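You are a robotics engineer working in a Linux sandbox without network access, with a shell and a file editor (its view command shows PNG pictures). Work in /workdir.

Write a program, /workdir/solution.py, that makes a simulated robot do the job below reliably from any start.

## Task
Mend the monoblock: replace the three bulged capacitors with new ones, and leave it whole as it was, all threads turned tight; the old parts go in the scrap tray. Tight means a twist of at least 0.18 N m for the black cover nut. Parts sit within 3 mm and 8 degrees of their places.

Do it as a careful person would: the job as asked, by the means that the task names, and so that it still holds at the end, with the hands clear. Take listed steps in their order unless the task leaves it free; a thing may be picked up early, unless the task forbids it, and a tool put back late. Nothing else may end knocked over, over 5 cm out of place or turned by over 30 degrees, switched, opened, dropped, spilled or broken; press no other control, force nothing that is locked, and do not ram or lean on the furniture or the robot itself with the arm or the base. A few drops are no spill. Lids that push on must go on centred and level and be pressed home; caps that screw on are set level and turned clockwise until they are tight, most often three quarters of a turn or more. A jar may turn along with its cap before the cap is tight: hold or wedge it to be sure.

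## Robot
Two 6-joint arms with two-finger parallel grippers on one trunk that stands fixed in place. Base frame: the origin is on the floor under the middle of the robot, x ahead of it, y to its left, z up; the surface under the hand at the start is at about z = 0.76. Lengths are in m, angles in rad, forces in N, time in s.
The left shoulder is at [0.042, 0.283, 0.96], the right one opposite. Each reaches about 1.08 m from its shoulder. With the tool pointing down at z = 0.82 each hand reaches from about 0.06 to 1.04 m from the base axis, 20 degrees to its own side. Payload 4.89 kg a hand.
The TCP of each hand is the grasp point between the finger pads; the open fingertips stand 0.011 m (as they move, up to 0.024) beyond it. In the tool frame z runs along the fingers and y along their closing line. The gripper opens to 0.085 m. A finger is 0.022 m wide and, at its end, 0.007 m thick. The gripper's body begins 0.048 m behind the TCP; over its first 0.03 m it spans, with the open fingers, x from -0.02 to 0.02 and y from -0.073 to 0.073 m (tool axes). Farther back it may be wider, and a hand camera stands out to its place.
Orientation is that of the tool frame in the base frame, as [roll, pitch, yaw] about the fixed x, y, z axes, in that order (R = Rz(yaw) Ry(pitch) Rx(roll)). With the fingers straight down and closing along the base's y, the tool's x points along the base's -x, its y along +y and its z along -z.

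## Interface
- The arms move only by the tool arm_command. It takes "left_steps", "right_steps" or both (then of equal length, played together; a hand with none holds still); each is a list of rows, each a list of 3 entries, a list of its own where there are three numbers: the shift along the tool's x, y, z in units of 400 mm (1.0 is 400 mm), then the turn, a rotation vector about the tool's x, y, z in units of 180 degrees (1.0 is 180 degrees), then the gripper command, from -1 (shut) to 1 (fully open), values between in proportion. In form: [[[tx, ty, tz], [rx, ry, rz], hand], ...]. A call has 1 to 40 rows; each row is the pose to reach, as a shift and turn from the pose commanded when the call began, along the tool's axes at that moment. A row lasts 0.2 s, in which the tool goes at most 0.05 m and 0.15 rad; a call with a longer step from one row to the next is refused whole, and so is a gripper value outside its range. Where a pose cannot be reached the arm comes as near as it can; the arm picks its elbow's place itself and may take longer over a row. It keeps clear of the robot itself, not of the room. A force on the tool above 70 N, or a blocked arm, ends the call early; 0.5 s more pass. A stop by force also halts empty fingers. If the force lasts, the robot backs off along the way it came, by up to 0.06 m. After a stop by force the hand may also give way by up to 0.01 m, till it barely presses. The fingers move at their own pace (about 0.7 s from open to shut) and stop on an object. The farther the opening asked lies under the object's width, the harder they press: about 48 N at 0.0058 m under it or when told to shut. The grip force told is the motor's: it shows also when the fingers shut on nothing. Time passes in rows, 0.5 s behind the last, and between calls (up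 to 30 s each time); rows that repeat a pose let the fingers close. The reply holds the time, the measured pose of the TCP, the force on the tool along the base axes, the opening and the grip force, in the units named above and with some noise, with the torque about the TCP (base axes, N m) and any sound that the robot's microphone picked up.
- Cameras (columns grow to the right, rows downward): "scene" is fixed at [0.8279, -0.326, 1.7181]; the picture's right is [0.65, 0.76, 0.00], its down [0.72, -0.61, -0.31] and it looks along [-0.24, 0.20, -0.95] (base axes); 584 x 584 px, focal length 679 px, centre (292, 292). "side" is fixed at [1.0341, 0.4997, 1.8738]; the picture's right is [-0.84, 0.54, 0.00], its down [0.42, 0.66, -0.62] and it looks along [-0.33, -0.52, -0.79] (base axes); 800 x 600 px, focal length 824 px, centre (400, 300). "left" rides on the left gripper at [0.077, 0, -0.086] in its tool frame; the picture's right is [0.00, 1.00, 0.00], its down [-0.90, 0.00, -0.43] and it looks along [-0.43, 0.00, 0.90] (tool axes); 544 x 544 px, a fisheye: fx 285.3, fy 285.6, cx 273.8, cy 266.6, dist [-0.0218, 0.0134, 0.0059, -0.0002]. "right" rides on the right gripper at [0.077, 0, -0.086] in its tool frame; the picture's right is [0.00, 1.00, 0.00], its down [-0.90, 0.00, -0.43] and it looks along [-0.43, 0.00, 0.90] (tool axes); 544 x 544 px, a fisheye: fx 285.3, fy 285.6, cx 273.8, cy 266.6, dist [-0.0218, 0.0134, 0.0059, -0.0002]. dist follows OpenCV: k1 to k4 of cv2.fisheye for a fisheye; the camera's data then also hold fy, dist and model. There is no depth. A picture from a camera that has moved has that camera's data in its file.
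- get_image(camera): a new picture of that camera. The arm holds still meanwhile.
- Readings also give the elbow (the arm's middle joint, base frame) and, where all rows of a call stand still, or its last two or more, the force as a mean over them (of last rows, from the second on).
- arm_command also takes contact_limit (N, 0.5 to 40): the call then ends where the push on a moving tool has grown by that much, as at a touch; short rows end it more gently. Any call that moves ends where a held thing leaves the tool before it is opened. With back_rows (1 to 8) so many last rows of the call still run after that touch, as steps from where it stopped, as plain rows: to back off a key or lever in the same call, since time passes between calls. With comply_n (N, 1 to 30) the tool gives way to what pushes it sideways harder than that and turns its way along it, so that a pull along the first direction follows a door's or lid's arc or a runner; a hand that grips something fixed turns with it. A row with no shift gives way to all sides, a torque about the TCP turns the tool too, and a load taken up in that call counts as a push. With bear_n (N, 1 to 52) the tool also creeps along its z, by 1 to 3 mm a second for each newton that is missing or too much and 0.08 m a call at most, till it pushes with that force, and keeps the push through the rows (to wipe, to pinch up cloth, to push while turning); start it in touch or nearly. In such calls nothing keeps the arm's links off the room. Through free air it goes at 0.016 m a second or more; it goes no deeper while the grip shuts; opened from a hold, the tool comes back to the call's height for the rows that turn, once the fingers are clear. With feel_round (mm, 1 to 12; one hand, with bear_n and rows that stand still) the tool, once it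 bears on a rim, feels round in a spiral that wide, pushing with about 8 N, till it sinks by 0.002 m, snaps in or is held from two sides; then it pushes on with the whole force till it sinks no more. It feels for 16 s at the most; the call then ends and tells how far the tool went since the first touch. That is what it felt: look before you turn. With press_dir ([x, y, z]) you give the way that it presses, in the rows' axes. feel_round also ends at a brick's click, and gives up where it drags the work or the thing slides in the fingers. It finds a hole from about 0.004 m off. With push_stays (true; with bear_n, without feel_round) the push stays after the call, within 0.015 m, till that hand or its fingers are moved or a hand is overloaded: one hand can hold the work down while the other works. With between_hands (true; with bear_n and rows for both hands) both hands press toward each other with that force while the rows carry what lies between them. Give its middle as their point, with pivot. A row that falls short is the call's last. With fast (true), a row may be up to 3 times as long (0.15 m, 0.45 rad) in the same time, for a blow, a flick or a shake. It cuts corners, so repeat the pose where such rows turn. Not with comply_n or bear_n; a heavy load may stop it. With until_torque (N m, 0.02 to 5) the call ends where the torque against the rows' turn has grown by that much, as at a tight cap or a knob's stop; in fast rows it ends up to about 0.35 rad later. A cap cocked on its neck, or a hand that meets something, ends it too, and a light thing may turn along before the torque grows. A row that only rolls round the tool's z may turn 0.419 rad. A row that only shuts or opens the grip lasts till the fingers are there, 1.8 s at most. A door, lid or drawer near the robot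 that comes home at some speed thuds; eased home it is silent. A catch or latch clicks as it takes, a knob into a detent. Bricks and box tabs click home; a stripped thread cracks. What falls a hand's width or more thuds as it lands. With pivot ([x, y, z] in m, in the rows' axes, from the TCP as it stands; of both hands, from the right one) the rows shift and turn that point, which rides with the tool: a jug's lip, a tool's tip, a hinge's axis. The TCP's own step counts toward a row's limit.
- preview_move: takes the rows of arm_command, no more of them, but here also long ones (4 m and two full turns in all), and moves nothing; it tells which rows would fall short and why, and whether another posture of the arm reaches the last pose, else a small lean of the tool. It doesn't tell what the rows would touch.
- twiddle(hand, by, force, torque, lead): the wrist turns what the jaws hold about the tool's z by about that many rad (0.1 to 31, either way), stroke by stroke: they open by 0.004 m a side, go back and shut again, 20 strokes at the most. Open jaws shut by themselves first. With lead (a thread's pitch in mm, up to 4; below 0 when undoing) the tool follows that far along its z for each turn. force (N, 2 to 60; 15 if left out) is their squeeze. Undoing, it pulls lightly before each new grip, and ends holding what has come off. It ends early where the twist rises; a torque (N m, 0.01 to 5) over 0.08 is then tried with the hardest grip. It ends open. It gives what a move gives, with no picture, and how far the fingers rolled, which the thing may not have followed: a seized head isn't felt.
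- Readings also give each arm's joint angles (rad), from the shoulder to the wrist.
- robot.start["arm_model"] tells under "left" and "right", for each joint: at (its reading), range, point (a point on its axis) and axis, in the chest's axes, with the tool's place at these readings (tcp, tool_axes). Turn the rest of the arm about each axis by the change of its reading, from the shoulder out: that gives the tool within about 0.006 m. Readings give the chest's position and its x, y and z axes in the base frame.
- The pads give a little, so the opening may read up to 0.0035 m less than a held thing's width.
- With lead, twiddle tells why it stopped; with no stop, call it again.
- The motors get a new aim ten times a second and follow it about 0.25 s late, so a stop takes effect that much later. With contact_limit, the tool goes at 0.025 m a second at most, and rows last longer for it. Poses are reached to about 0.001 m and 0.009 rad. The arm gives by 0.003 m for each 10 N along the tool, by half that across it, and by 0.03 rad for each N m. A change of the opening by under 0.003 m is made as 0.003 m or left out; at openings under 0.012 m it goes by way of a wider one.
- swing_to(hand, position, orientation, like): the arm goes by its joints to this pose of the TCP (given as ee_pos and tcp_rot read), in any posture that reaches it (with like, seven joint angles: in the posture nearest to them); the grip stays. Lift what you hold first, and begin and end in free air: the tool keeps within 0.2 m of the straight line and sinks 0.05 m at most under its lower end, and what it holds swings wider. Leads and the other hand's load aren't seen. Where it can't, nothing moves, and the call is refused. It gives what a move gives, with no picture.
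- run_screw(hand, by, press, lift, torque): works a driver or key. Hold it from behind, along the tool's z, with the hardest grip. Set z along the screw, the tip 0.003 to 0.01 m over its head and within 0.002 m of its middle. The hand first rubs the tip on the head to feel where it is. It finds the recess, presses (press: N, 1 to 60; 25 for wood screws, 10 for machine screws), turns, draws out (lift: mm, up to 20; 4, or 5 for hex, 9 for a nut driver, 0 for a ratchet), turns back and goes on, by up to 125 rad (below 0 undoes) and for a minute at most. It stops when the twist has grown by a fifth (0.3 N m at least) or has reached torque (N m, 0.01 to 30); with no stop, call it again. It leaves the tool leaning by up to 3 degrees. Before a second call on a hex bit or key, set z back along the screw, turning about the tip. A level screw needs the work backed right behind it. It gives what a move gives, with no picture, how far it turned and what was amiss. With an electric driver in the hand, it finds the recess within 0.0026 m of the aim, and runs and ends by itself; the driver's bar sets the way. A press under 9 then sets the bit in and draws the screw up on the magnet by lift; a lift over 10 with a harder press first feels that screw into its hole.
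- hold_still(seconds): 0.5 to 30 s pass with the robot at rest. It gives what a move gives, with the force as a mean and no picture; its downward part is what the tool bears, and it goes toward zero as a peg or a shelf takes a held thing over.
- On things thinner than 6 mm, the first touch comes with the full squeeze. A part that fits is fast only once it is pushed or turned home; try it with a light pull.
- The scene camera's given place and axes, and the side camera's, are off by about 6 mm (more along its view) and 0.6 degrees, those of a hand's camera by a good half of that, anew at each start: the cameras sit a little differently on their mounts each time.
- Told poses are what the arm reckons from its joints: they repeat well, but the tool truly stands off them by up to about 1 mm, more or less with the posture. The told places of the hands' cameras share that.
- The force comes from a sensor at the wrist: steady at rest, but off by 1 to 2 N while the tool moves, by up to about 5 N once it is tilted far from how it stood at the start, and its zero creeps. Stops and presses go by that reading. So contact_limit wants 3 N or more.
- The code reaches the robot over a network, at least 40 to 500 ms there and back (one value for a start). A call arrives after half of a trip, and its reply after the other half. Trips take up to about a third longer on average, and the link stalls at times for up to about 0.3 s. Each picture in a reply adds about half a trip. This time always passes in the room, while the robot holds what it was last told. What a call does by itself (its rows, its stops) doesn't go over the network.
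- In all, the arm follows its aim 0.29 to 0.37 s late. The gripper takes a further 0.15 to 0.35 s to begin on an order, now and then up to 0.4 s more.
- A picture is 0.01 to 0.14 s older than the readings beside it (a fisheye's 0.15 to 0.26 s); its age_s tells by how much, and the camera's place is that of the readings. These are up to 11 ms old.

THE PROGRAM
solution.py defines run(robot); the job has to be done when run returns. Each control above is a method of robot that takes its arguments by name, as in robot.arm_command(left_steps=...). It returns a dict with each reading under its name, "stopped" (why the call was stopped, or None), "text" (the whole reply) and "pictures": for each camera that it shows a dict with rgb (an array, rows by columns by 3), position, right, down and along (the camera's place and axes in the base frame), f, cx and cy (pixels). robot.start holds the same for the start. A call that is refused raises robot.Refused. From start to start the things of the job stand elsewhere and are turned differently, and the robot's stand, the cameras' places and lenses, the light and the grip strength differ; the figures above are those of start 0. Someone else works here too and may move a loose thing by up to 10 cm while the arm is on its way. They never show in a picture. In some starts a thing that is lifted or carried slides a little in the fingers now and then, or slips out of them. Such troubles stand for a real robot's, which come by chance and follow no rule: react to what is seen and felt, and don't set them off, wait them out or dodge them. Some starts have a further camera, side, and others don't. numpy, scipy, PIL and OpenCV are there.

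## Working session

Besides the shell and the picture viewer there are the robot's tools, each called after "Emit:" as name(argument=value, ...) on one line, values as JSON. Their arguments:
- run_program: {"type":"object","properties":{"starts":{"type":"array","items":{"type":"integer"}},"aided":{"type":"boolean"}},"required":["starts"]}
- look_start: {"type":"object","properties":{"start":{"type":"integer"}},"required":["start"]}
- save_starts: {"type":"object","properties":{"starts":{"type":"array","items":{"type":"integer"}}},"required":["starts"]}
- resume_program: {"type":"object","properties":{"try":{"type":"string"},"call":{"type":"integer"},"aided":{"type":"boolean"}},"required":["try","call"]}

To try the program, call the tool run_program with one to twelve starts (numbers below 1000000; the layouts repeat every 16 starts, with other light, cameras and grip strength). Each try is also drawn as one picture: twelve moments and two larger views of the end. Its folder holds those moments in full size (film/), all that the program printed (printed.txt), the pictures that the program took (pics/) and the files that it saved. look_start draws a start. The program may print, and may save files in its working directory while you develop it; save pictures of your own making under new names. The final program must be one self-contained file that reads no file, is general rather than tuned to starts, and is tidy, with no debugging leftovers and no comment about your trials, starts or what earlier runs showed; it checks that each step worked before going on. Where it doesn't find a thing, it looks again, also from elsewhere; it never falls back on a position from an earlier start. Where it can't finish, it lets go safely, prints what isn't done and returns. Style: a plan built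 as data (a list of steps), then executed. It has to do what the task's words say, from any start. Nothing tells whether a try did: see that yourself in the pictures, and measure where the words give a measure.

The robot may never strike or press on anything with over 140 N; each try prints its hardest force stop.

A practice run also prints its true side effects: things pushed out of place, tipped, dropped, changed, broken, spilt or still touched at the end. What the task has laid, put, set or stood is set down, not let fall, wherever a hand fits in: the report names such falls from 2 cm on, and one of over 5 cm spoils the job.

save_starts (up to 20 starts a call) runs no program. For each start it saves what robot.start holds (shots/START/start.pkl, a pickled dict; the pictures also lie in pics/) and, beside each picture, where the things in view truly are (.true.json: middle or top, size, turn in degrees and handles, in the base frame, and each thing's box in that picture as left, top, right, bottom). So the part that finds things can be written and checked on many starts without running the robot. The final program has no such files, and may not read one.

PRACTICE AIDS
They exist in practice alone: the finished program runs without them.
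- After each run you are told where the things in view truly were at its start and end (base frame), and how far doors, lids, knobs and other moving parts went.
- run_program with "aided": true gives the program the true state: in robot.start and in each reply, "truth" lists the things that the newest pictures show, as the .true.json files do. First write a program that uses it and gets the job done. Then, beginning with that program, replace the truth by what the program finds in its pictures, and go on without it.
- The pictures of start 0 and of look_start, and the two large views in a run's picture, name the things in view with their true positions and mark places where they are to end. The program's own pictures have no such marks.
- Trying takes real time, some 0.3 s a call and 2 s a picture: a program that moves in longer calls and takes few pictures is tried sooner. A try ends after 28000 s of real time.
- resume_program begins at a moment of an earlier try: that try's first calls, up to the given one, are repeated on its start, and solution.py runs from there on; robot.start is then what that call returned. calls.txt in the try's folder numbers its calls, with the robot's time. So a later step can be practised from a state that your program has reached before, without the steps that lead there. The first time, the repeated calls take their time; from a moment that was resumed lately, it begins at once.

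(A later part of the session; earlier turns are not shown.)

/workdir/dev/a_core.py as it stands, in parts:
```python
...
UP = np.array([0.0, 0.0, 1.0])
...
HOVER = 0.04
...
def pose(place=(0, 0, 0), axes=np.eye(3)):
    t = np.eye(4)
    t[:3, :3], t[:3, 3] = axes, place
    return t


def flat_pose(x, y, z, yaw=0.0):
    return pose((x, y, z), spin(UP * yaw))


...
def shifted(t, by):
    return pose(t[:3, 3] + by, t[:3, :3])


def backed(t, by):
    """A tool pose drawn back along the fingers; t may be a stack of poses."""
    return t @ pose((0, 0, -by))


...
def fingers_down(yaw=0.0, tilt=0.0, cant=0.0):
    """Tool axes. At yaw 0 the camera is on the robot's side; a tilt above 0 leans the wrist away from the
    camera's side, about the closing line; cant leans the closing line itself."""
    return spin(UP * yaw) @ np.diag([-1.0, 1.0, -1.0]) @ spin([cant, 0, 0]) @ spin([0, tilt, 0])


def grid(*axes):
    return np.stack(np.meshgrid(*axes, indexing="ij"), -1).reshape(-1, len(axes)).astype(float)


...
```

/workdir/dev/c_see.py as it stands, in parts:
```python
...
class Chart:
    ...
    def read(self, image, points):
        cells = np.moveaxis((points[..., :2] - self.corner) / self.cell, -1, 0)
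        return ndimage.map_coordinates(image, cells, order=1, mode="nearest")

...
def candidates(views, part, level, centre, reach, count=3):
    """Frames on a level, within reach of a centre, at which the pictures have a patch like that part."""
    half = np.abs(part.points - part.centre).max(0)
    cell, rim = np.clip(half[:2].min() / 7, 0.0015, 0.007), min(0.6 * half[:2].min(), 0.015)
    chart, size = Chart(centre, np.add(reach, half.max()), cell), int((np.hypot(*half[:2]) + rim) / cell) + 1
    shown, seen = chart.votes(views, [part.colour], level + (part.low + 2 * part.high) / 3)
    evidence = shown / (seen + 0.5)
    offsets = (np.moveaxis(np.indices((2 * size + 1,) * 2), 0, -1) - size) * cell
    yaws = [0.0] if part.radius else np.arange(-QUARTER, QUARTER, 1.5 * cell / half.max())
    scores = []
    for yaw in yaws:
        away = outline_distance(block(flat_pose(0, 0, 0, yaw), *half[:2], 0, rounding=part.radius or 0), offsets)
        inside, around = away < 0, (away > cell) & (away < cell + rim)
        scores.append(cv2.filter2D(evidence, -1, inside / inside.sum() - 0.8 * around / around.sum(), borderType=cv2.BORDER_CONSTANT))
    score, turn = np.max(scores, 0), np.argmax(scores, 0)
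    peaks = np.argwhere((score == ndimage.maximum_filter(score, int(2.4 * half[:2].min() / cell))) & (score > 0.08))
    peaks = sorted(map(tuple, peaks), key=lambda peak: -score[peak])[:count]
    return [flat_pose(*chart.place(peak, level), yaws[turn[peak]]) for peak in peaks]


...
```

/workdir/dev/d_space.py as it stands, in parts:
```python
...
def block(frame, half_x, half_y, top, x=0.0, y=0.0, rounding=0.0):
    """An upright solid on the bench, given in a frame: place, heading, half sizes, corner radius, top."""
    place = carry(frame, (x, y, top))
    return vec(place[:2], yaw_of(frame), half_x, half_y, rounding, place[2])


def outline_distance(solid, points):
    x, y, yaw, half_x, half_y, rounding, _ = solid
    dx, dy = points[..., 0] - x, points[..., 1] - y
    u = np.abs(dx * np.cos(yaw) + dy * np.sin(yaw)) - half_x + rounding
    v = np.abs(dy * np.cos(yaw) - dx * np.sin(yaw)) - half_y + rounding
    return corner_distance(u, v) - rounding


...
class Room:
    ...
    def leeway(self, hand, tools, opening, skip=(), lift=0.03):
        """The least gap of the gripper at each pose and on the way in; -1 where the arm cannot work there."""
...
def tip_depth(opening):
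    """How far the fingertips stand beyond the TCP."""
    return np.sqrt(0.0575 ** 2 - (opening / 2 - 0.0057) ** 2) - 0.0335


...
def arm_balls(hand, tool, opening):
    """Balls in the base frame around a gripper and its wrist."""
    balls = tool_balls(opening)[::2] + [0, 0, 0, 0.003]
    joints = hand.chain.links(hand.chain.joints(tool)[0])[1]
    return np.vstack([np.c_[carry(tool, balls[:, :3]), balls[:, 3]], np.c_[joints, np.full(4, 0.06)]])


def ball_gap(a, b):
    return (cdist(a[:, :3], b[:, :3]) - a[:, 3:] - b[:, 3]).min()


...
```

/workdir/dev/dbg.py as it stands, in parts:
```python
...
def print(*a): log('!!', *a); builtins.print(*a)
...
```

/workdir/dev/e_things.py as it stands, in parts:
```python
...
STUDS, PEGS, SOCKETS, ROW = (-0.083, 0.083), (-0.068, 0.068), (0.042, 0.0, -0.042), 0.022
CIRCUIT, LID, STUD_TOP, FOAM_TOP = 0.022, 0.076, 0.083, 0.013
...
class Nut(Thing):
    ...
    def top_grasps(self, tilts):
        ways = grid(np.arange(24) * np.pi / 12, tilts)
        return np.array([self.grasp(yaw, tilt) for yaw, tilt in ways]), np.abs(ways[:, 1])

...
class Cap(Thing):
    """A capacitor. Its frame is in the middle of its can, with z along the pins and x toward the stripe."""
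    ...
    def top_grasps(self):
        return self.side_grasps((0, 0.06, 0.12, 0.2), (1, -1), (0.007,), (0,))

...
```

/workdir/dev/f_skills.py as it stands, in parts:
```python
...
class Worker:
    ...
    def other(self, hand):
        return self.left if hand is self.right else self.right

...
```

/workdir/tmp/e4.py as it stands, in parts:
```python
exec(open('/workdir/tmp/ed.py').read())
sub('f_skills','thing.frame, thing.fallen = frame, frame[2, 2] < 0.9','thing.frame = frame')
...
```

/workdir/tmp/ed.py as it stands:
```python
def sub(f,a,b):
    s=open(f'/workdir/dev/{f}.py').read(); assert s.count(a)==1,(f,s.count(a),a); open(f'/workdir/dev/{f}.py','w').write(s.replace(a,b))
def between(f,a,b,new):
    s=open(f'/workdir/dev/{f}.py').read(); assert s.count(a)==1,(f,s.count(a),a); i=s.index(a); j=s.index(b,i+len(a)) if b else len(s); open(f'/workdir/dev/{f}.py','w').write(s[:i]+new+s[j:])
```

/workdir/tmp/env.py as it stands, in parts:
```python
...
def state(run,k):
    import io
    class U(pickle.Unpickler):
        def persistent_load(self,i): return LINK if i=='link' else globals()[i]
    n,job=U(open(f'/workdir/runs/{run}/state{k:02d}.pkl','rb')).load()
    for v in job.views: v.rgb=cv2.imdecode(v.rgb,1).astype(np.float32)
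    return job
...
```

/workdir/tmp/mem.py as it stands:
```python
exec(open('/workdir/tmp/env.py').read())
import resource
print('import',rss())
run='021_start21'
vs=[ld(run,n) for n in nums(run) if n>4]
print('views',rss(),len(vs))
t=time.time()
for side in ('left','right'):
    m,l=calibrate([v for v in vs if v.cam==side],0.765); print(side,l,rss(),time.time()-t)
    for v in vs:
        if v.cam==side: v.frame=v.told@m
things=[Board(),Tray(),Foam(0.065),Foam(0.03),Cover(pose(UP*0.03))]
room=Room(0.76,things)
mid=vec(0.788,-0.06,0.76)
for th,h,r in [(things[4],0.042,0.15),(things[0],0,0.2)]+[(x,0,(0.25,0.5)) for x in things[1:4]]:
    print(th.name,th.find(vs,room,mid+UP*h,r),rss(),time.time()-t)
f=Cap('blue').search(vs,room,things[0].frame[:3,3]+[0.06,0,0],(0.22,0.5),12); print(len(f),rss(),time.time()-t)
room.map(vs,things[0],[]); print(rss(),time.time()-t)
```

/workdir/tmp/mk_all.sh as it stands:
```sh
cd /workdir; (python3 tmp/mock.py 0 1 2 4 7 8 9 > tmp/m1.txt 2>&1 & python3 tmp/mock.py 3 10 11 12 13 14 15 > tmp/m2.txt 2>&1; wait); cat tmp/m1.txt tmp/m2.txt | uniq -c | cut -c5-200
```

```bash
cd /workdir && cat > tmp/e5.py <<'E'
exec(open('/workdir/tmp/ed.py').read())
between('c_see','''    scores = []
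    for yaw in yaws:''','''    peaks = np.argwhere(''','''    score, turn = np.zeros(chart.shape), np.zeros(chart.shape)
    for yaw in yaws:
        away = outline_distance(block(flat_pose(0, 0, 0, yaw), *half[:2], 0, rounding=part.radius or 0), offsets)
        inside, around = away < 0, (away > cell) & (away < cell + rim)
        likeness = cv2.filter2D(evidence, -1, inside / inside.sum() - 0.8 * around / around.sum(), borderType=cv2.BORDER_CONSTANT)
        score, turn = np.maximum(score, likeness), np.where(likeness > score, yaw, turn)
''')
sub('c_see','yaws[turn[peak]]','turn[peak]')
E
python3 tmp/e5.py; grep -n "Dummy\|refit" tmp/mock.py | cut -c1-200; sed -i 's/^class Dummy.*/&/' tmp/mock.py; python3 tmp/mem.py | tail -4
```

```text
22:class Dummy:
42:    Hand.look=lambda self: Dummy(self.now)
foam strip True (261.671875, 283.34375) 9.766889572143555
foam strip True (272.671875, 283.34375) 12.574376583099365
17 (291.41796875, 291.2421875) 16.966309309005737
(333.9296875, 352.41015625) 18.465221881866455
```

```bash
cd /workdir && sed -i '42a\    Cap.refit=lambda self,views,frame,width=0: (frame,1.0); Bar.refit=lambda self,views,frame,*a: (frame,1.0)' tmp/mock.py && bash tmp/mk_all.sh
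```

```text
  1 === start 0 3
  1   done to 16 calls 335 t 754 cpu 12
  1 === start 1 3
  1   done to 16 calls 335 t 743 cpu 11
  1 === start 2 3
  3   step 6 pull a bulged capacitor and scrap it : the two hands find no room at a bulged capacitor ['scrap', 'h', 'pull']
  1   done to 6 calls 91 t 207 cpu 5
  1 === start 4 3
  3   step 6 pull a bulged capacitor and scrap it : the two hands find no room at a bulged capacitor ['scrap', 'h', 'pull']
  1   done to 6 calls 91 t 209 cpu 5
  1 === start 7 3
  3   step 6 pull a bulged capacitor and scrap it : the two hands find no room at a bulged capacitor ['scrap', 'h', 'pull']
  1   done to 6 calls 91 t 207 cpu 5
  1 === start 8 3
  1   done to 16 calls 361 t 791 cpu 14
  1 === start 9 3
  1   done to 16 calls 348 t 766 cpu 14
  1 === start 3 3
  1   done to 16 calls 335 t 737 cpu 12
  1 === start 10 3
  1   done to 16 calls 335 t 732 cpu 12
  1 === start 11 3
  3   step 6 pull a bulged capacitor and scrap it : the two hands find no room at a bulged capacitor ['scrap', 'h', 'pull']
  1   done to 6 calls 109 t 255 cpu 4
  1 === start 12 3
  1   done to 16 calls 351 t 782 cpu 13
  1 === start 13 3
  1   done to 16 calls 337 t 757 cpu 13
  1 === start 14 3
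  1   done to 16 calls 363 t 806 cpu 13
  1 === start 15 3
  1   done to 16 calls 336 t 766 cpu 13
```

```bash
cd /workdir && cat > tmp/t.py <<'E'
exec(open('/workdir/tmp/env.py').read())
for run in ('021_start20','020_start11','021_start0'):
  job=state(run,6); room=job.room; hand=job.fitter; holder=job.other(hand); ch=job.chassis
  for cap in job.bulged[:1]:
    y=cap.seat[1,3]
    ways = grid((-0.002,-0.007,-0.012,-0.017,-0.022), np.arange(0.0, 0.09, 0.006), np.arange(24) * np.pi / 12, (-0.2,-0.35, -0.5, -0.65,-0.8, 0.45, 0.65))
    ed = grid((-1, 1), (-1, 1)) * (0.065, 0.1)
    levers = ((0.4 * np.abs(ed) + np.abs(ways[:, None, :2] - ed)) / np.abs(ed - (ROW, y))).min((1, 2))
    ways=ways[levers>0.72]; levers=levers[levers>0.72]
    rests = ch.frame@np.array([pose((x, y, CIRCUIT), fingers_down(yaw, tilt)) @ pose((0.011 * np.sign(tilt), 0, -tip_depth(0))) for x, y, yaw, tilt in ways])
    lw=room.leeway(holder, pose(UP * 0.006) @ rests, 0.0); ok=lw>0.002
    ways,levers,rests,lw=ways[ok],levers[ok],pose(UP*0.012)@rests[ok],lw[ok]
    holding = [np.vstack([arm_balls(holder, t, 0.0) for t in (shifted(rest, -UP * 0.012), rest, backed(rest, HOVER))]) for rest in rests]
    grasps, costs = cap.top_grasps(); tools, opening = cap.frame @ grasps, Cap.width + 0.012
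    costs += 0.4 * tools[:, 1, 0] * np.sign(holder.chain.base[1]) - 2 * tools[:, 1, 2] * np.sign(holder.chain.base[1])
    costs += 10 * (room.leeway(hand, tools, opening, [cap], 0.025) < 0.003)
    G=[]
    for k in np.argsort(costs)[:6]:
        pulling = np.vstack([arm_balls(hand, shifted(tools[k], UP * z), Cap.width) for z in (0, 0.022)])
        G.append([ball_gap(b, pulling) for b in holding])
    G=np.max(G,0); print(run,len(G),(G>0.005).sum())
    for i in np.argsort(-np.minimum(G-0.002,lw))[:10]: print('  ',ways[i].round(3),'lever %.2f lee %.4f gap %.4f'%(levers[i],lw[i],G[i]))
E
time python3 tmp/t.py
```

```text
021_start20 2523 82
   [-0.022  0.084  5.236 -0.8  ] lever 0.79 lee 0.0059 gap 0.0239
   [-0.017  0.066  0.    -0.8  ] lever 0.85 lee 0.0059 gap 0.0076
   [-0.017  0.066  5.498 -0.8  ] lever 0.85 lee 0.0044 gap 0.0068
   [-0.022  0.084  4.974 -0.8  ] lever 0.79 lee 0.0044 gap 0.0246
   [-0.022  0.078  5.236 -0.8  ] lever 0.79 lee 0.0043 gap 0.0191
   [-0.022  0.078  4.974 -0.8  ] lever 0.79 lee 0.0043 gap 0.0202
   [-0.022  0.066  0.    -0.65 ] lever 0.79 lee 0.0040 gap 0.0062
   [-0.022  0.072  0.262 -0.8  ] lever 0.79 lee 0.0041 gap 0.0059
   [-0.012  0.066  0.    -0.8  ] lever 0.91 lee 0.0051 gap 0.0059
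   [-0.022  0.024  0.    -0.8  ] lever 0.79 lee 0.0039 gap 0.0073
020_start11 1293 70
   [-0.022  0.084  5.236 -0.8  ] lever 0.79 lee 0.0059 gap 0.0211
   [-0.022  0.084  4.974 -0.8  ] lever 0.79 lee 0.0044 gap 0.0221
   [-0.022  0.078  5.236 -0.8  ] lever 0.79 lee 0.0043 gap 0.0167
   [-0.022  0.078  4.974 -0.8  ] lever 0.79 lee 0.0043 gap 0.0183
   [-0.022  0.024  0.    -0.8  ] lever 0.79 lee 0.0039 gap 0.0087
   [-0.022  0.066  0.    -0.8  ] lever 0.79 lee 0.0039 gap 0.0079
   [-0.022  0.072  0.    -0.8  ] lever 0.79 lee 0.0039 gap 0.0100
   [-0.022  0.084  5.236 -0.65 ] lever 0.79 lee 0.0038 gap 0.0190
   [-0.022  0.084  2.094  0.65 ] lever 0.79 lee 0.0038 gap 0.0111
   [-0.022  0.078  2.094  0.65 ] lever 0.79 lee 0.0038 gap 0.0094
021_start0 3286 88
   [-0.017  0.066  6.021 -0.8  ] lever 0.85 lee 0.0064 gap 0.0095
   [-0.017  0.066  0.    -0.8  ] lever 0.85 lee 0.0059 gap 0.0112
   [-0.017  0.066  0.    -0.65 ] lever 0.85 lee 0.0055 gap 0.0098
   [-0.017  0.066  5.76  -0.8  ] lever 0.85 lee 0.0055 gap 0.0090
   [-0.017  0.066  6.021 -0.65 ] lever 0.85 lee 0.0056 gap 0.0073
   [-0.017  0.06   0.262 -0.8  ] lever 0.85 lee 0.0064 gap 0.0072
   [-0.012  0.066  0.    -0.8  ] lever 0.91 lee 0.0051 gap 0.0095
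   [-0.017  0.066  5.76  -0.65 ] lever 0.85 lee 0.0053 gap 0.0070
   [-0.017  0.06   0.    -0.8  ] lever 0.85 lee 0.0064 gap 0.0063
   [-0.022  0.072  0.262 -0.8  ] lever 0.79 lee 0.0041 gap 0.0143
real	0m28.014s
user	0m26.582s
sys	0m1.264s
```

```bash
cd /workdir && ls dev tmp | head -100 && wc -l dev/*.py && cat mk.sh
```

```text
dev:
a_core.py
b_hand.py
c_see.py
d_space.py
dbg.py
e_things.py
f_skills.py
g_job.py
h_run.py
lib0.py
x1.py
x2.py
x3.py
x4.py

tmp:
X.pkl
a.jpg
a.png
b.jpg
ba.py
ba2.py
e1.py
e2.py
e3.py
e4.py
e5.py
ed.py
env.py
fake.py
hl.sh
lg.sh
m.py
m1.txt
m2.txt
m_left0.jpg
m_left1.jpg
m_right0.jpg
m_right1.jpg
m_scene0.jpg
m_scene1.jpg
mem.py
mk_all.sh
mock.py
mont.py
mounts.pkl
prep0.pkl
prep1.pkl
prep10.pkl
prep11.pkl
prep12.pkl
prep13.pkl
prep14.pkl
prep15.pkl
prep2.pkl
prep3.pkl
prep4.pkl
prep7.pkl
prep8.pkl
prep9.pkl
slips.py
t.py
t1.py
t2.py
t3.py
t4.py
t5.py
t6.py
t7.py
t8.py
t9.py
t_cal.py
t_kin.py
tab.py
tr.py
track.py
trays.pkl
   186 dev/a_core.py
   220 dev/b_hand.py
   211 dev/c_see.py
   184 dev/d_space.py
   162 dev/dbg.py
   419 dev/e_things.py
   207 dev/f_skills.py
   542 dev/g_job.py
    49 dev/h_run.py
    62 dev/lib0.py
    21 dev/x1.py
    49 dev/x2.py
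    15 dev/x3.py
    24 dev/x4.py
  2351 total
#!/bin/bash
# mk.sh [final | extra python line]
cd /workdir/dev; P="a_core.py b_hand.py c_see.py d_space.py e_things.py f_skills.py g_job.py h_run.py"
if [ "$1" = final ]; then cat $P > ../solution.py; else cat $P dbg.py > ../solution.py; echo "$1" >> ../solution.py; fi
python3 -m py_compile ../solution.py
```

```bash
cd /workdir && cat dev/e_things.py
```

```text
# ---------------------------------------------------------------- things

def post(radius, top, x=0.0, y=0.0):
    return radius, radius, top, x, y, radius


def walls(half_x, half_y, top, thick):
    return ([(thick / 2, half_y, top, side * (half_x - thick / 2)) for side in (-1, 1)]
            + [(half_x, thick / 2, top, 0.0, side * (half_y - thick / 2)) for side in (-1, 1)])


def axial_frame(place, axis, across=-UP):
    """The frame of a round thing: z along its axis, x as near as can be to across."""
    y = np.cross(axis, across)
    y = unit(y if np.linalg.norm(y) > 0.1 else np.cross(axis, [1, 0, 0]))
    return pose(place, np.stack([np.cross(y, axis), y, axis], 1))


def on_its_side(radius, yaw, hold):
    """The frame of a round thing that lies on the origin, with the hand that holds it above."""
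    return axial_frame(UP * radius, heading(yaw)) @ flat_pose(0, 0, 0, -bearing(hold[2, :3]))


STUDS, PEGS, SOCKETS, ROW = (-0.083, 0.083), (-0.068, 0.068), (0.042, 0.0, -0.042), 0.022
CIRCUIT, LID, STUD_TOP, FOAM_TOP = 0.022, 0.076, 0.083, 0.013


class Thing:
    """A thing that stands flat; its frame is at its foot. The first of its looks is what it is sought by."""

    name, looks, shape = "", [], []
    width = grip_height = clear_height = 0.0
    least_match, play = GOOD_MATCH, 0.003

    def __init__(self, seat=None):
        self.frame, self.seat, self.mounted = None, seat, seat is not None
        self.fallen, self.misses = False, 0

    def solids(self):
        return [block(self.frame, *solid) for solid in self.shape]

    def balls(self):
        half_x, half_y, top = self.shape[0][:3]
        size = half_x - 0.002 if self.looks[0].radius else (half_x - 0.002, half_y - 0.002)
        rim = Prism("", size, 0, count=max(12, int((half_x + half_y) / 0.003))).points
        return np.vstack([np.c_[rim + UP * z, np.full(len(rim), 0.002)] for z in np.linspace(0.002, top, int(top / 0.02) + 2)])

    def middle(self):
        return carry(self.frame, UP * self.looks[0].high)

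    def held_looks(self):
        return self.looks

    def drop(self, frame):
        self.frame, self.mounted, self.fallen = flat_pose(*frame[:3, 3], yaw_of(frame)), False, True

    def refit(self, views, frame, width=0.006, askew=False):
        return fit(views, self.looks, frame, (0.01, 0.01, 0.012, 0.3, 0.3, 0.1) if askew else (0.01, 0.01, 0.001, 0, 0, 0.1), width)

    def search(self, views, room, centre, reach, count=4):
        """Where the pictures show such a thing: frames and matches. What has fallen may lie askew on anything."""
        board = room.bench + BOARD_HEIGHT
        levels = set() if self.mounted else {room.bench, board, room.floor(centre, [self])}
        levels |= set() if self.seat is None else {board + self.seat[2, 3]}
        found = [self.refit(views, seed, 0.01) for level in levels
                 for seed in candidates(views, self.looks[0], level, centre, reach, count)]
        for level in board + np.arange(0, 0.09, 0.015) if self.fallen else ():
            for seed in candidates(views, self.looks[0], level, centre, reach, count):
                frame, match = self.refit(views, self.refit(views, seed, 0.012, True)[0], 0.005, True)
                if frame[2, 2] > 0.998:
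                    frame, match = self.refit(views, flat_pose(*frame[:3, 3], yaw_of(frame)), 0.003)
                found.append((frame, 0.85 * match * (room.bench - 0.002 < frame[2, 3] < board + 0.1 and frame[2, 2] > 0.8)))
        return found

    def find(self, views, room, centre=None, reach=0.13, outside=()):
        """Updates its frame from the pictures; tells whether they show it, outside the things named."""
        known = self.frame
        found = self.search(views, room, known[:3, 3] if centre is None else centre, reach)
        if known is not None:
            frame, match = self.refit(views, known)
            found.append((frame, 1.15 * match))
        rivals = [solid for other in room.things if other is not self and other.frame is not None
                  and (other in outside or other.looks[0].colour == self.looks[0].colour) for solid in other.solids()[:1]]
        found = [(frame, match) for frame, match in found
                 if match > self.least_match and all(outline_distance(rival, frame[:3, 3]) > 0.002 for rival in rivals)]
        if found:
            self.frame = self.steadied(max(found, key=lambda one: one[1])[0], views, room)
        return bool(found)

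    def steadied(self, frame, views, room):
        """The frame turned by halves to the way the thing was known to face."""
        facing = 0.0 if self.frame is None else yaw_of(self.frame)
        return frame @ flat_pose(0, 0, 0, np.pi * (abs(wrap(yaw_of(frame) - facing)) > QUARTER))

    def span(self, grasp):
        return self.width

    def resting(self, yaw, hold):
        """Its frame when a hand that holds it so has set it down on the origin."""
        return flat_pose(0, 0, 0, yaw)

    def grasp(self, yaw, tilt):
        """A tool pose in its frame that takes it from above."""
        return backed(pose(UP * (self.grip_height + 0.006 * abs(tilt)), fingers_down(yaw, tilt)), tip_depth(self.width))

    def grasps(self):
        """The ways to take it, and what each costs."""
        ways = grid((QUARTER, -QUARTER), (0, 0.1, -0.1, 0.2, -0.2))
        return np.array([self.grasp(yaw, tilt) for yaw, tilt in ways]), 3 * np.abs(ways[:, 1])


class Board(Thing):
    name = "job board"
    looks = [Prism("teal", (0.115, 0.37), 0, BOARD_HEIGHT, count=160)]
    shape = [(0.115, 0.37, BOARD_HEIGHT)]


class Foam(Thing):
    name = "foam strip"

    def __init__(self, half_length):
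        super().__init__()
        self.looks = [Prism("pink", (0.015, half_length), 0, FOAM_TOP), Prism("pink", (0.0015, half_length), FOAM_TOP, hole=True)]
        self.shape = [(0.015, half_length, FOAM_TOP)]
        self.slots = grid([0], np.linspace(0.018 - half_length, half_length - 0.018, int(half_length / 0.01)), [FOAM_TOP])

    def berths(self):
        """Frames of a capacitor that stands with its pins in the slot."""
        return self.frame @ spread([Cap.upright(QUARTER), Cap.upright(-QUARTER)], self.slots)


class Tray(Thing):
    name = "scrap tray"
    looks = [Prism("yellow", (0.0745, 0.0475), 0, 0.025, count=80)]
    shape = [(0.075, 0.0475, 0.004)] + walls(0.075, 0.0475, 0.025, 0.004)
    floor = grid(np.arange(-0.066, 0.067, 0.002), np.arange(-0.038, 0.039, 0.002), [0.004])
    filled = 0

    def contents(self, views):
        """The points of its floor, 2 mm apart, that something lies on."""
        points = carry(self.frame, self.floor + UP * Cap.RADIUS)
        seen = np.array([view.sample(view.usable, points) for view in views]) > 0
        yellow = np.array([view.sample(shade(view, "yellow"), points) for view in views]) * seen
        return self.floor[seen.any(0) & (yellow.max(0) < 0.55 * np.percentile(yellow.max(0), 60))]


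class Chassis(Thing):
    name = "chassis"
    looks = ([Prism("green", (0.06, 0.095), 0.03, count=80, sides=(0, 2)), Prism("black", (0.06, 0.1), 0.03, count=100, sides=(1, 3))]
             + [Prism("green", 0.017, CIRCUIT + 0.0006, x=ROW, y=y, hole=True, count=14) for y in SOCKETS])
    shape = ([(0.065, 0.1, CIRCUIT), (0.065, 0.108, 0.018), (0.0135, 0.046, 0.038, -0.038, -0.042), (0.0135, 0.026, 0.026, -0.039, 0.045)]
             + walls(0.065, 0.1, 0.03, 0.004) + [post(0.0045, STUD_TOP, y=y) for y in STUDS] + [post(0.004, 0.062, ROW, y) for y in PEGS])

    def socket(self, views, y):
        """A capacitor's seat in an empty socket, with x toward the socket's white half."""
        ways = heading(np.arange(36) * np.pi / 18)
        points = carry(self.frame, np.vstack([ways * r for r in (0.009, 0.012, 0.015)]) + (ROW, y, CIRCUIT))
        green = np.max([view.sample(shade(view, "green"), points) * view.sample(view.usable, points) for view in views], 0)
        mark = -np.clip(green, 0, 0.6).reshape(3, -1).mean(0) @ ways / len(ways)
        if np.linalg.norm(mark) < 0.06:
            raise Trouble("the white mark of a socket is not to be seen")
        return axial_frame((ROW, y, CIRCUIT + Cap.HALF), -UP, heading(bearing(mark) - wrap(bearing(mark), QUARTER)))

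    def rests(self, y):
        """Tool poses in which shut fingers bear on the bare strip beside a socket, and the lever that each gives."""
        ways = grid((-0.002, -0.011, -0.02), np.arange(-0.048, 0.09, 0.012), np.arange(12) * np.pi / 6, (-0.35, -0.5, -0.65, 0.45, 0.65))
        edges = grid((-1, 1), (-1, 1)) * (0.065, 0.1)
        levers = ((0.4 * np.abs(edges) + np.abs(ways[:, None, :2] - edges)) / np.abs(edges - (ROW, y))).min((1, 2))
        tools = [pose((x, y, CIRCUIT), fingers_down(yaw, tilt)) @ pose((0.011 * np.sign(tilt), 0, -tip_depth(0))) for x, y, yaw, tilt in ways]
        return self.frame @ np.array(tools)[levers > 0.72], levers[levers > 0.72]


class Cover(Thing):
    name = "cover"
    looks = [Prism("red", (0.065, 0.1), 0, 0.046, count=80)]
    shape = [(0.065, 0.1, 0.046), (0.006, 0.04, 0.066)] + [(0.013, 0.095, 0.051, x) for x in (-0.051, 0.051)]
    width, grip_height, clear_height = 0.012, 0.051, 0.053


class Bar(Thing):
    name = "hold-down bar"
    looks = [Prism("white", (0.009, 0.076), 0, 0.005, count=80)] + [Prism("white", 0.003, 0.005, y=y, hole=True, count=20) for y in PEGS]
    shape = [(0.009, 0.076, 0.005), (0.004, 0.035, 0.017)]
    width, grip_height, clear_height = 0.008, 0.0072, 0.008

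    def refit(self, views, frame, width=0.006, askew=False):
        """The note and the chassis's sides are as white as the bar, but lack its plain ends with a hole in each."""
        frame, match = super().refit(views, frame, width, askew)
        rings = heading(np.arange(12) * np.pi / 6) * vec(0.0012, 0.0025, 0.0047, 0.006)[:, None, None]
        end = np.vstack([*rings + (0, PEGS[1], 0), grid(np.linspace(-0.006, 0.006, 5), np.linspace(0.043, 0.061, 10), [0])])
        points, shown = carry(frame, end * [[[1, 1, 0]], [[1, -1, 0]]] + UP * 0.005), np.zeros(2)
        for view in views:
            inner, outer, plain = np.split(view.sample(shade(view, "white"), points), [24, 48], 1)
            hole = np.percentile(outer, 12, axis=1) - np.percentile(inner, 12, axis=1)
            shown = np.maximum(shown, hole * (plain.std(1) < 0.13 * plain.mean(1)) * view.sample(view.usable, points).all(1))
        return frame, match * (1.0 if self.mounted else np.clip(shown / 0.2, 0, 1).mean())

    def search(self, views, room, centre, reach, count=4):
        """It is also sought by its two holes."""
        found, level = super().search(views, room, centre, reach, count), room.bench + BOARD_HEIGHT
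        chart, ring = Chart(centre, reach + PEGS[1], 0.001), np.abs(np.hypot(*np.indices((13, 13)) - 6) - 5.3) < 1
        plane = chart.plane(level + 0.005)
        flats = [view.sample(shade(view, "white"), plane) * view.sample(view.usable, plane) for view in views]
        score = np.max([cv2.erode(flat, ring.astype(np.uint8)) - cv2.blur(flat, (4, 4)) for flat in flats], 0)
        holes = chart.place(np.argwhere((score == ndimage.maximum_filter(score, 7)) & (score > 0.3)), level)
        return found + [self.refit(views, flat_pose(*(a + b) / 2, bearing(a - b) + QUARTER), 0.002) for a, b in combinations(holes, 2)
                        if not self.mounted and abs(np.linalg.norm(a - b) - np.ptp(PEGS)) < 0.003]

    def grasps(self):
        ways = grid((QUARTER, -QUARTER), np.arange(-4, 5) / 10, (0, 0.02, -0.02))
        return np.array([shifted(self.grasp(yaw, tilt), (0, y, 0)) for yaw, tilt, y in ways]), np.abs(ways) @ (0, 3, 30)


class Nut(Thing):
    """A knurled head on a narrow collar. One that has fallen over is turned back a quarter at a time."""

    RADIUS, COLLAR, HEAD = 0.012, 0.0048, 0.0094
    FLIP = pose(UP * 2 * HEAD, spin([np.pi, 0, 0]))
    name = "cover nut"
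    looks = [Prism("black", RADIUS, COLLAR, 0.014)]
    shape = [post(RADIUS, 0.014)]
    width, grip_height, clear_height = 2 * RADIUS, 0.004, 0.007
    least_match = 0.6

    def search(self, views, room, centre, reach, count=4):
        """A fallen one is also sought on its head, and on its edge, where the collar hides some of its outline."""
        found = super().search(views, room, centre, reach, count)
        for level in {room.bench + BOARD_HEIGHT, room.floor(centre, [self])} if self.fallen else ():
            for seed in candidates(views, self.looks[0], level, centre, reach, count):
                for way in [-UP, *heading(np.arange(4) * np.pi / 4)]:
                    frame = axial_frame(seed[:3, 3] + UP * self.HEAD, way) @ pose(-UP * self.HEAD)
                    frame, match = self.refit(views, self.refit(views, frame, 0.012, True)[0], 0.004, True)
                    found.append((frame, match * (1.2 if abs(frame[2, 2]) < 0.2 else 0.85)))
        return found

    def steadied(self, frame, views, room):
        """The collar's side shows in the head's height where it lies, and in its outline where it stands on edge."""
        def collar_shows(frame):
            rim = carry(frame, heading(np.arange(12) * np.pi / 6) * 0.006 + UP * 0.0015)
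            return sum((np.clip(view.sample(shade(view, "black"), rim), 0.3, 0.9) - 0.9) @ view.sample(view.usable, rim) for view in views)

        if not self.fallen:
            return frame
        if abs(frame[2, 2]) < 0.8:
            return max((frame, frame @ self.FLIP), key=collar_shows)
        head = carry(frame, UP * self.HEAD)
        upright = not 0 < head[2] - room.floor(head, [self]) < self.HEAD - self.COLLAR / 2
        return frame if upright == (frame[2, 2] > 0) else frame @ self.FLIP

    def resting(self, yaw, hold):
        if hold[2, 2] < 0:
            return super().resting(yaw, hold)
        return on_its_side(self.RADIUS, yaw, hold) @ pose(-UP * self.HEAD)

    def top_grasps(self, tilts):
        ways = grid(np.arange(24) * np.pi / 12, tilts)
        return np.array([self.grasp(yaw, tilt) for yaw, tilt in ways]), np.abs(ways[:, 1])

    def grasps(self):
        grasps, costs = self.top_grasps(np.arange(-4, 5) * 0.15)
        from_below = [self.FLIP @ pose(UP * 0.011, fingers_down(yaw, side * np.pi / 4)) @ pose((0.004 * side, 0, -tip_depth(self.width)))
                      for yaw, side in grid(np.arange(24) * np.pi / 12, (1, -1))]
        return np.concatenate([grasps, from_below]), vec(costs, np.full(len(from_below), 3))


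def cap_grasp(azimuth, lean, side, along, depth):
    """A tool pose in a capacitor's frame that closes across it; at lean 0 the fingers point the way of the pins."""
    out = heading(azimuth)
    z, x = UP * np.cos(lean) + out * np.sin(lean), side * (out * np.cos(lean) - UP * np.sin(lean))
    return pose(UP * along + z * (depth - tip_depth(Cap.width)), np.stack([x, np.cross(z, x), z], 1))


class Cap(Thing):
    """A capacitor. Its frame is in the middle of its can, with z along the pins and x toward the stripe."""

    RADIUS, HALF, PINS = 0.0125, 0.015, 0.007
    width, clear_height = 2 * RADIUS, PINS
    play = 0.006

    def __init__(self, colour, seat=None):
        super().__init__(seat)
        self.name, self.least_match = ("new capacitor", GOOD_MATCH) if colour == "blue" else ("bulged capacitor", 0.38)
        self.looks = [Prism(colour, self.RADIUS, -self.HALF, self.HALF, count=32)]
        self.face = Prism(colour, 0.0085, -self.HALF, hole=True, count=24)
        self.tries = 0

    @classmethod
    def upright(cls, yaw):
        """Its frame where the can stands on the origin."""
        return axial_frame(UP * cls.HALF, -UP, heading(yaw))

    def resting(self, yaw, hold):
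        """On its side, or on its pins if it is held by the top."""
        return shifted(self.upright(yaw + QUARTER), UP * self.PINS) if hold[2, 2] > 0.75 else on_its_side(self.RADIUS, yaw, hold)

    @property
    def standing(self):
        return self.frame[2, 2] < -0.9

    def solids(self):
        upright = abs(self.frame[2, 2])
        flat = np.sqrt(max(0.0, 1 - upright ** 2))
        frame = flat_pose(*self.frame[:3, 3], float(bearing(self.frame[:3, 2])))
        top = self.HALF * upright + self.RADIUS * flat + self.PINS * max(0.0, self.frame[2, 2])
        return [block(frame, self.HALF * flat + self.RADIUS * upright, self.RADIUS, top, rounding=self.RADIUS * upright)]

    def balls(self):
        rim = heading(np.arange(10) * np.pi / 5) * (self.RADIUS - 0.003)
        points = np.vstack([rim + UP * z for z in (-0.012, 0, 0.012)] + [UP * (self.HALF + self.PINS - 0.003)])
        return np.c_[points, np.full(len(points), 0.003)]

    def middle(self):
        return self.frame[:3, 3]

    def held_looks(self):
        return self.looks + [self.face]

    def drop(self, frame):
        self.frame, self.mounted = frame, False

    def refit(self, views, frame, width=0.006):
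        """Its outline has to match, and the side of its can has to have its colour."""
        frame, match = fit(views, self.looks, frame, (0.005, 0.005, 0.005, 0.3, 0.3, 0), width)
        ways = np.tile(heading(np.arange(24) * np.pi / 12), (5, 1))
        side, filled = ways * self.RADIUS + UP * np.repeat(np.linspace(-0.011, 0.011, 5), 24)[:, None], [False]
        for view in views:
            points = carry(frame, side[(unit(carry(inverse(frame), view.eye) - side) * ways).sum(1) > 0.3])
            filled += list(view.sample(shade(view, self.looks[0].colour), points)[view.sample(view.usable, points) > 0] > 0.45)
        return frame, match * (min(np.mean(filled) / 0.5, 1) if len(filled) > 20 else 1)

    def search(self, views, room, centre, reach, count=3):
        blob, found, tried = Prism(self.looks[0].colour, 0.0135, 0), [], []
        for seed in [s for rise in (0.016, 0.036) for s in candidates(views, blob, room.bench + rise, centre, reach, count)]:
            near = [view for view in views if room.in_sight(view, seed[:3, 3])]
            near = sorted(near, key=lambda view: np.linalg.norm(view.eye - seed[:3, 3]))[:5]
            place = fit(near, self.looks, seed, (0.01, 0.01, 0.015, 0, 0, 0), 0.012)[0][:3, 3]
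            if len(near) > 1 and 0 < place[2] - room.bench < 0.08 and all(np.linalg.norm(place - p) > 0.008 for p in tried):
                tried.append(place)
                ways = [UP] + list(heading(np.arange(4) * np.pi / 4))
                found.append(max((self.refit(near, axial_frame(place, way)) for way in ways), key=lambda one: one[1]))
        found.sort(key=lambda one: -one[1])
        return [one for k, one in enumerate(found) if all(apart(one[0], better) > 0.018 for better, _ in found[:k])]

    def steadied(self, frame, views, room):
        return frame

    def side_grasps(self, leans, sides, alongs, depths):
        """Ways to take it across the can, from no flatter than the gripper allows, and what each costs."""
        ways = grid(np.arange(24) * np.pi / 12, leans, sides, alongs, depths)
        grasps = np.array([cap_grasp(*way) for way in ways])
        tools = self.frame @ grasps
        cant, steep = np.abs(tools[:, 2, 1]), -tools[:, 2, 2]
        costs = 1.5 * cant + 0.3 * (1 - steep) + 15 * np.abs(ways[:, 3] - alongs[0]) + 250 * np.abs(ways[:, 4] - depths[0])
        good = (cant < 0.52) & (steep > 0.6)
        return grasps[good], costs[good]

    def top_grasps(self):
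        return self.side_grasps((0, 0.06, 0.12, 0.2), (1, -1), (0.007,), (0,))

    def slanted_grasps(self):
        """Ways to take it so that it can be stood on its pins."""
        return self.side_grasps((0.91, 0.82), (1,), (0, -0.002), (0.005, 0.004))

    def end_grasps(self):
        """Ways to take it by its two ends, above the pins."""
        ways = grid(np.arange(-4, 5) * 0.13, (1, -1), (0, 0.005, -0.005), (0, 0.1, -0.1))
        frames = [pose(axes=np.stack([side * np.cross(UP, heading(turn)), side * UP, heading(turn)], 1))
                  @ pose((offset, 0, -0.0068), spin([cant, 0, 0])) @ pose(-UP * tip_depth(2 * self.HALF)) for turn, side, offset, cant in ways]
        return np.array(frames), 0.7 + np.abs(ways) @ (1, 0, 40, 5)

    def grasps(self):
        """Ways to take it so that it can be laid on its side."""
        grasps, costs = self.side_grasps(QUARTER + np.arange(-4, 5) * 0.2, (1, -1), (0, 0.005, -0.005), (0.006, 0.0035, 0.0015))
        if abs(self.frame[2, 2]) > 0.3:
            return grasps, costs
        return tuple(np.concatenate(both) for both in zip((grasps, costs), self.end_grasps()))

    def span(self, grasp):
        return 2 * self.HALF if abs(grasp[2, 1]) > 0.7 else self.width

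    def read_ends(self, views, room):
        """Points its frame along the pins: the other end has a bare metal disc. Levels it where it lies or stands."""
        place, pins = self.frame[:3, 3], self.frame[:3, 2]
        views = [view for view in views if room.in_sight(view, place)]
        if abs(pins[2]) < 0.2 or abs(pins[2]) > 0.99:
            pins = unit(pins * [1, 1, 0]) if abs(pins[2]) < 0.2 else UP
            slack = (0.002, 0.002, 0.002, 0, 0, 0.1 * (pins[2] == 0))
            self.frame = fit(views, self.looks, axial_frame(place, pins), slack, 0.002, np.eye(3))[0]
        ring, evidence = heading(np.arange(24) * np.pi / 12), 0.0
        for view in views:
            eye = carry(inverse(self.frame), view.eye)
            end = UP * np.sign(eye[2]) * self.HALF
            points, square = carry(self.frame, np.vstack([ring * 0.0107, ring * 0.005]) + end), abs(unit(eye - end)[2])
            if square > 0.25 and view.sample(view.usable, points).all():
                outer, inner = np.median(view.sample(shade(view, self.looks[0].colour), points).reshape(2, -1), 1)
                evidence -= np.sign(eye[2]) * square * np.clip(outer, 0, 1) * (0.6 - inner / max(outer, 0.1))
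        self.frame = axial_frame(self.frame[:3, 3], self.frame[:3, 2] * (1 if evidence >= 0 else -1))

    def read_stripe(self, views, frame):
        """The frame turned so that its x points at the white mark on the top, or None if that doesn't show."""
        angles = np.radians(np.arange(360))
        points = carry(frame, np.vstack([heading(angles) * r for r in (0.0098, 0.0105, 0.0112)]) - UP * self.HALF)
        total, weight = np.zeros(360), np.zeros(360)
        for view in views:
            square = -unit(carry(inverse(frame), view.eye))[2]
            blue = view.sample(shade(view, "blue"), points).reshape(3, -1).mean(0)
            if square > 0.3 and np.median(blue) > 0.25:
                seen = square * view.sample(view.usable, points).reshape(3, -1).min(0)
                total, weight = total + seen * np.clip(1 - blue / np.median(blue), -0.2, 1), weight + seen
        pale, offset = total / (weight + 0.05), np.abs(wrap(angles))
        kernel = (offset < 0.45) / np.mean(offset < 0.45) - ((offset > 0.6) & (offset < 1.0)) / np.mean((offset > 0.6) & (offset < 1.0))
        score = np.array([pale @ np.roll(kernel, k) for k in range(360)]) / 360
        if score.max() < 0.4:
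            return None
        offset = wrap(angles - angles[np.argmax(score)])
        mark = np.clip(2 * pale - 0.5, 0, 1) * (np.abs(offset) < 0.8)
        return frame @ flat_pose(0, 0, 0, angles[np.argmax(score)] + mark @ offset / mark.sum())
```

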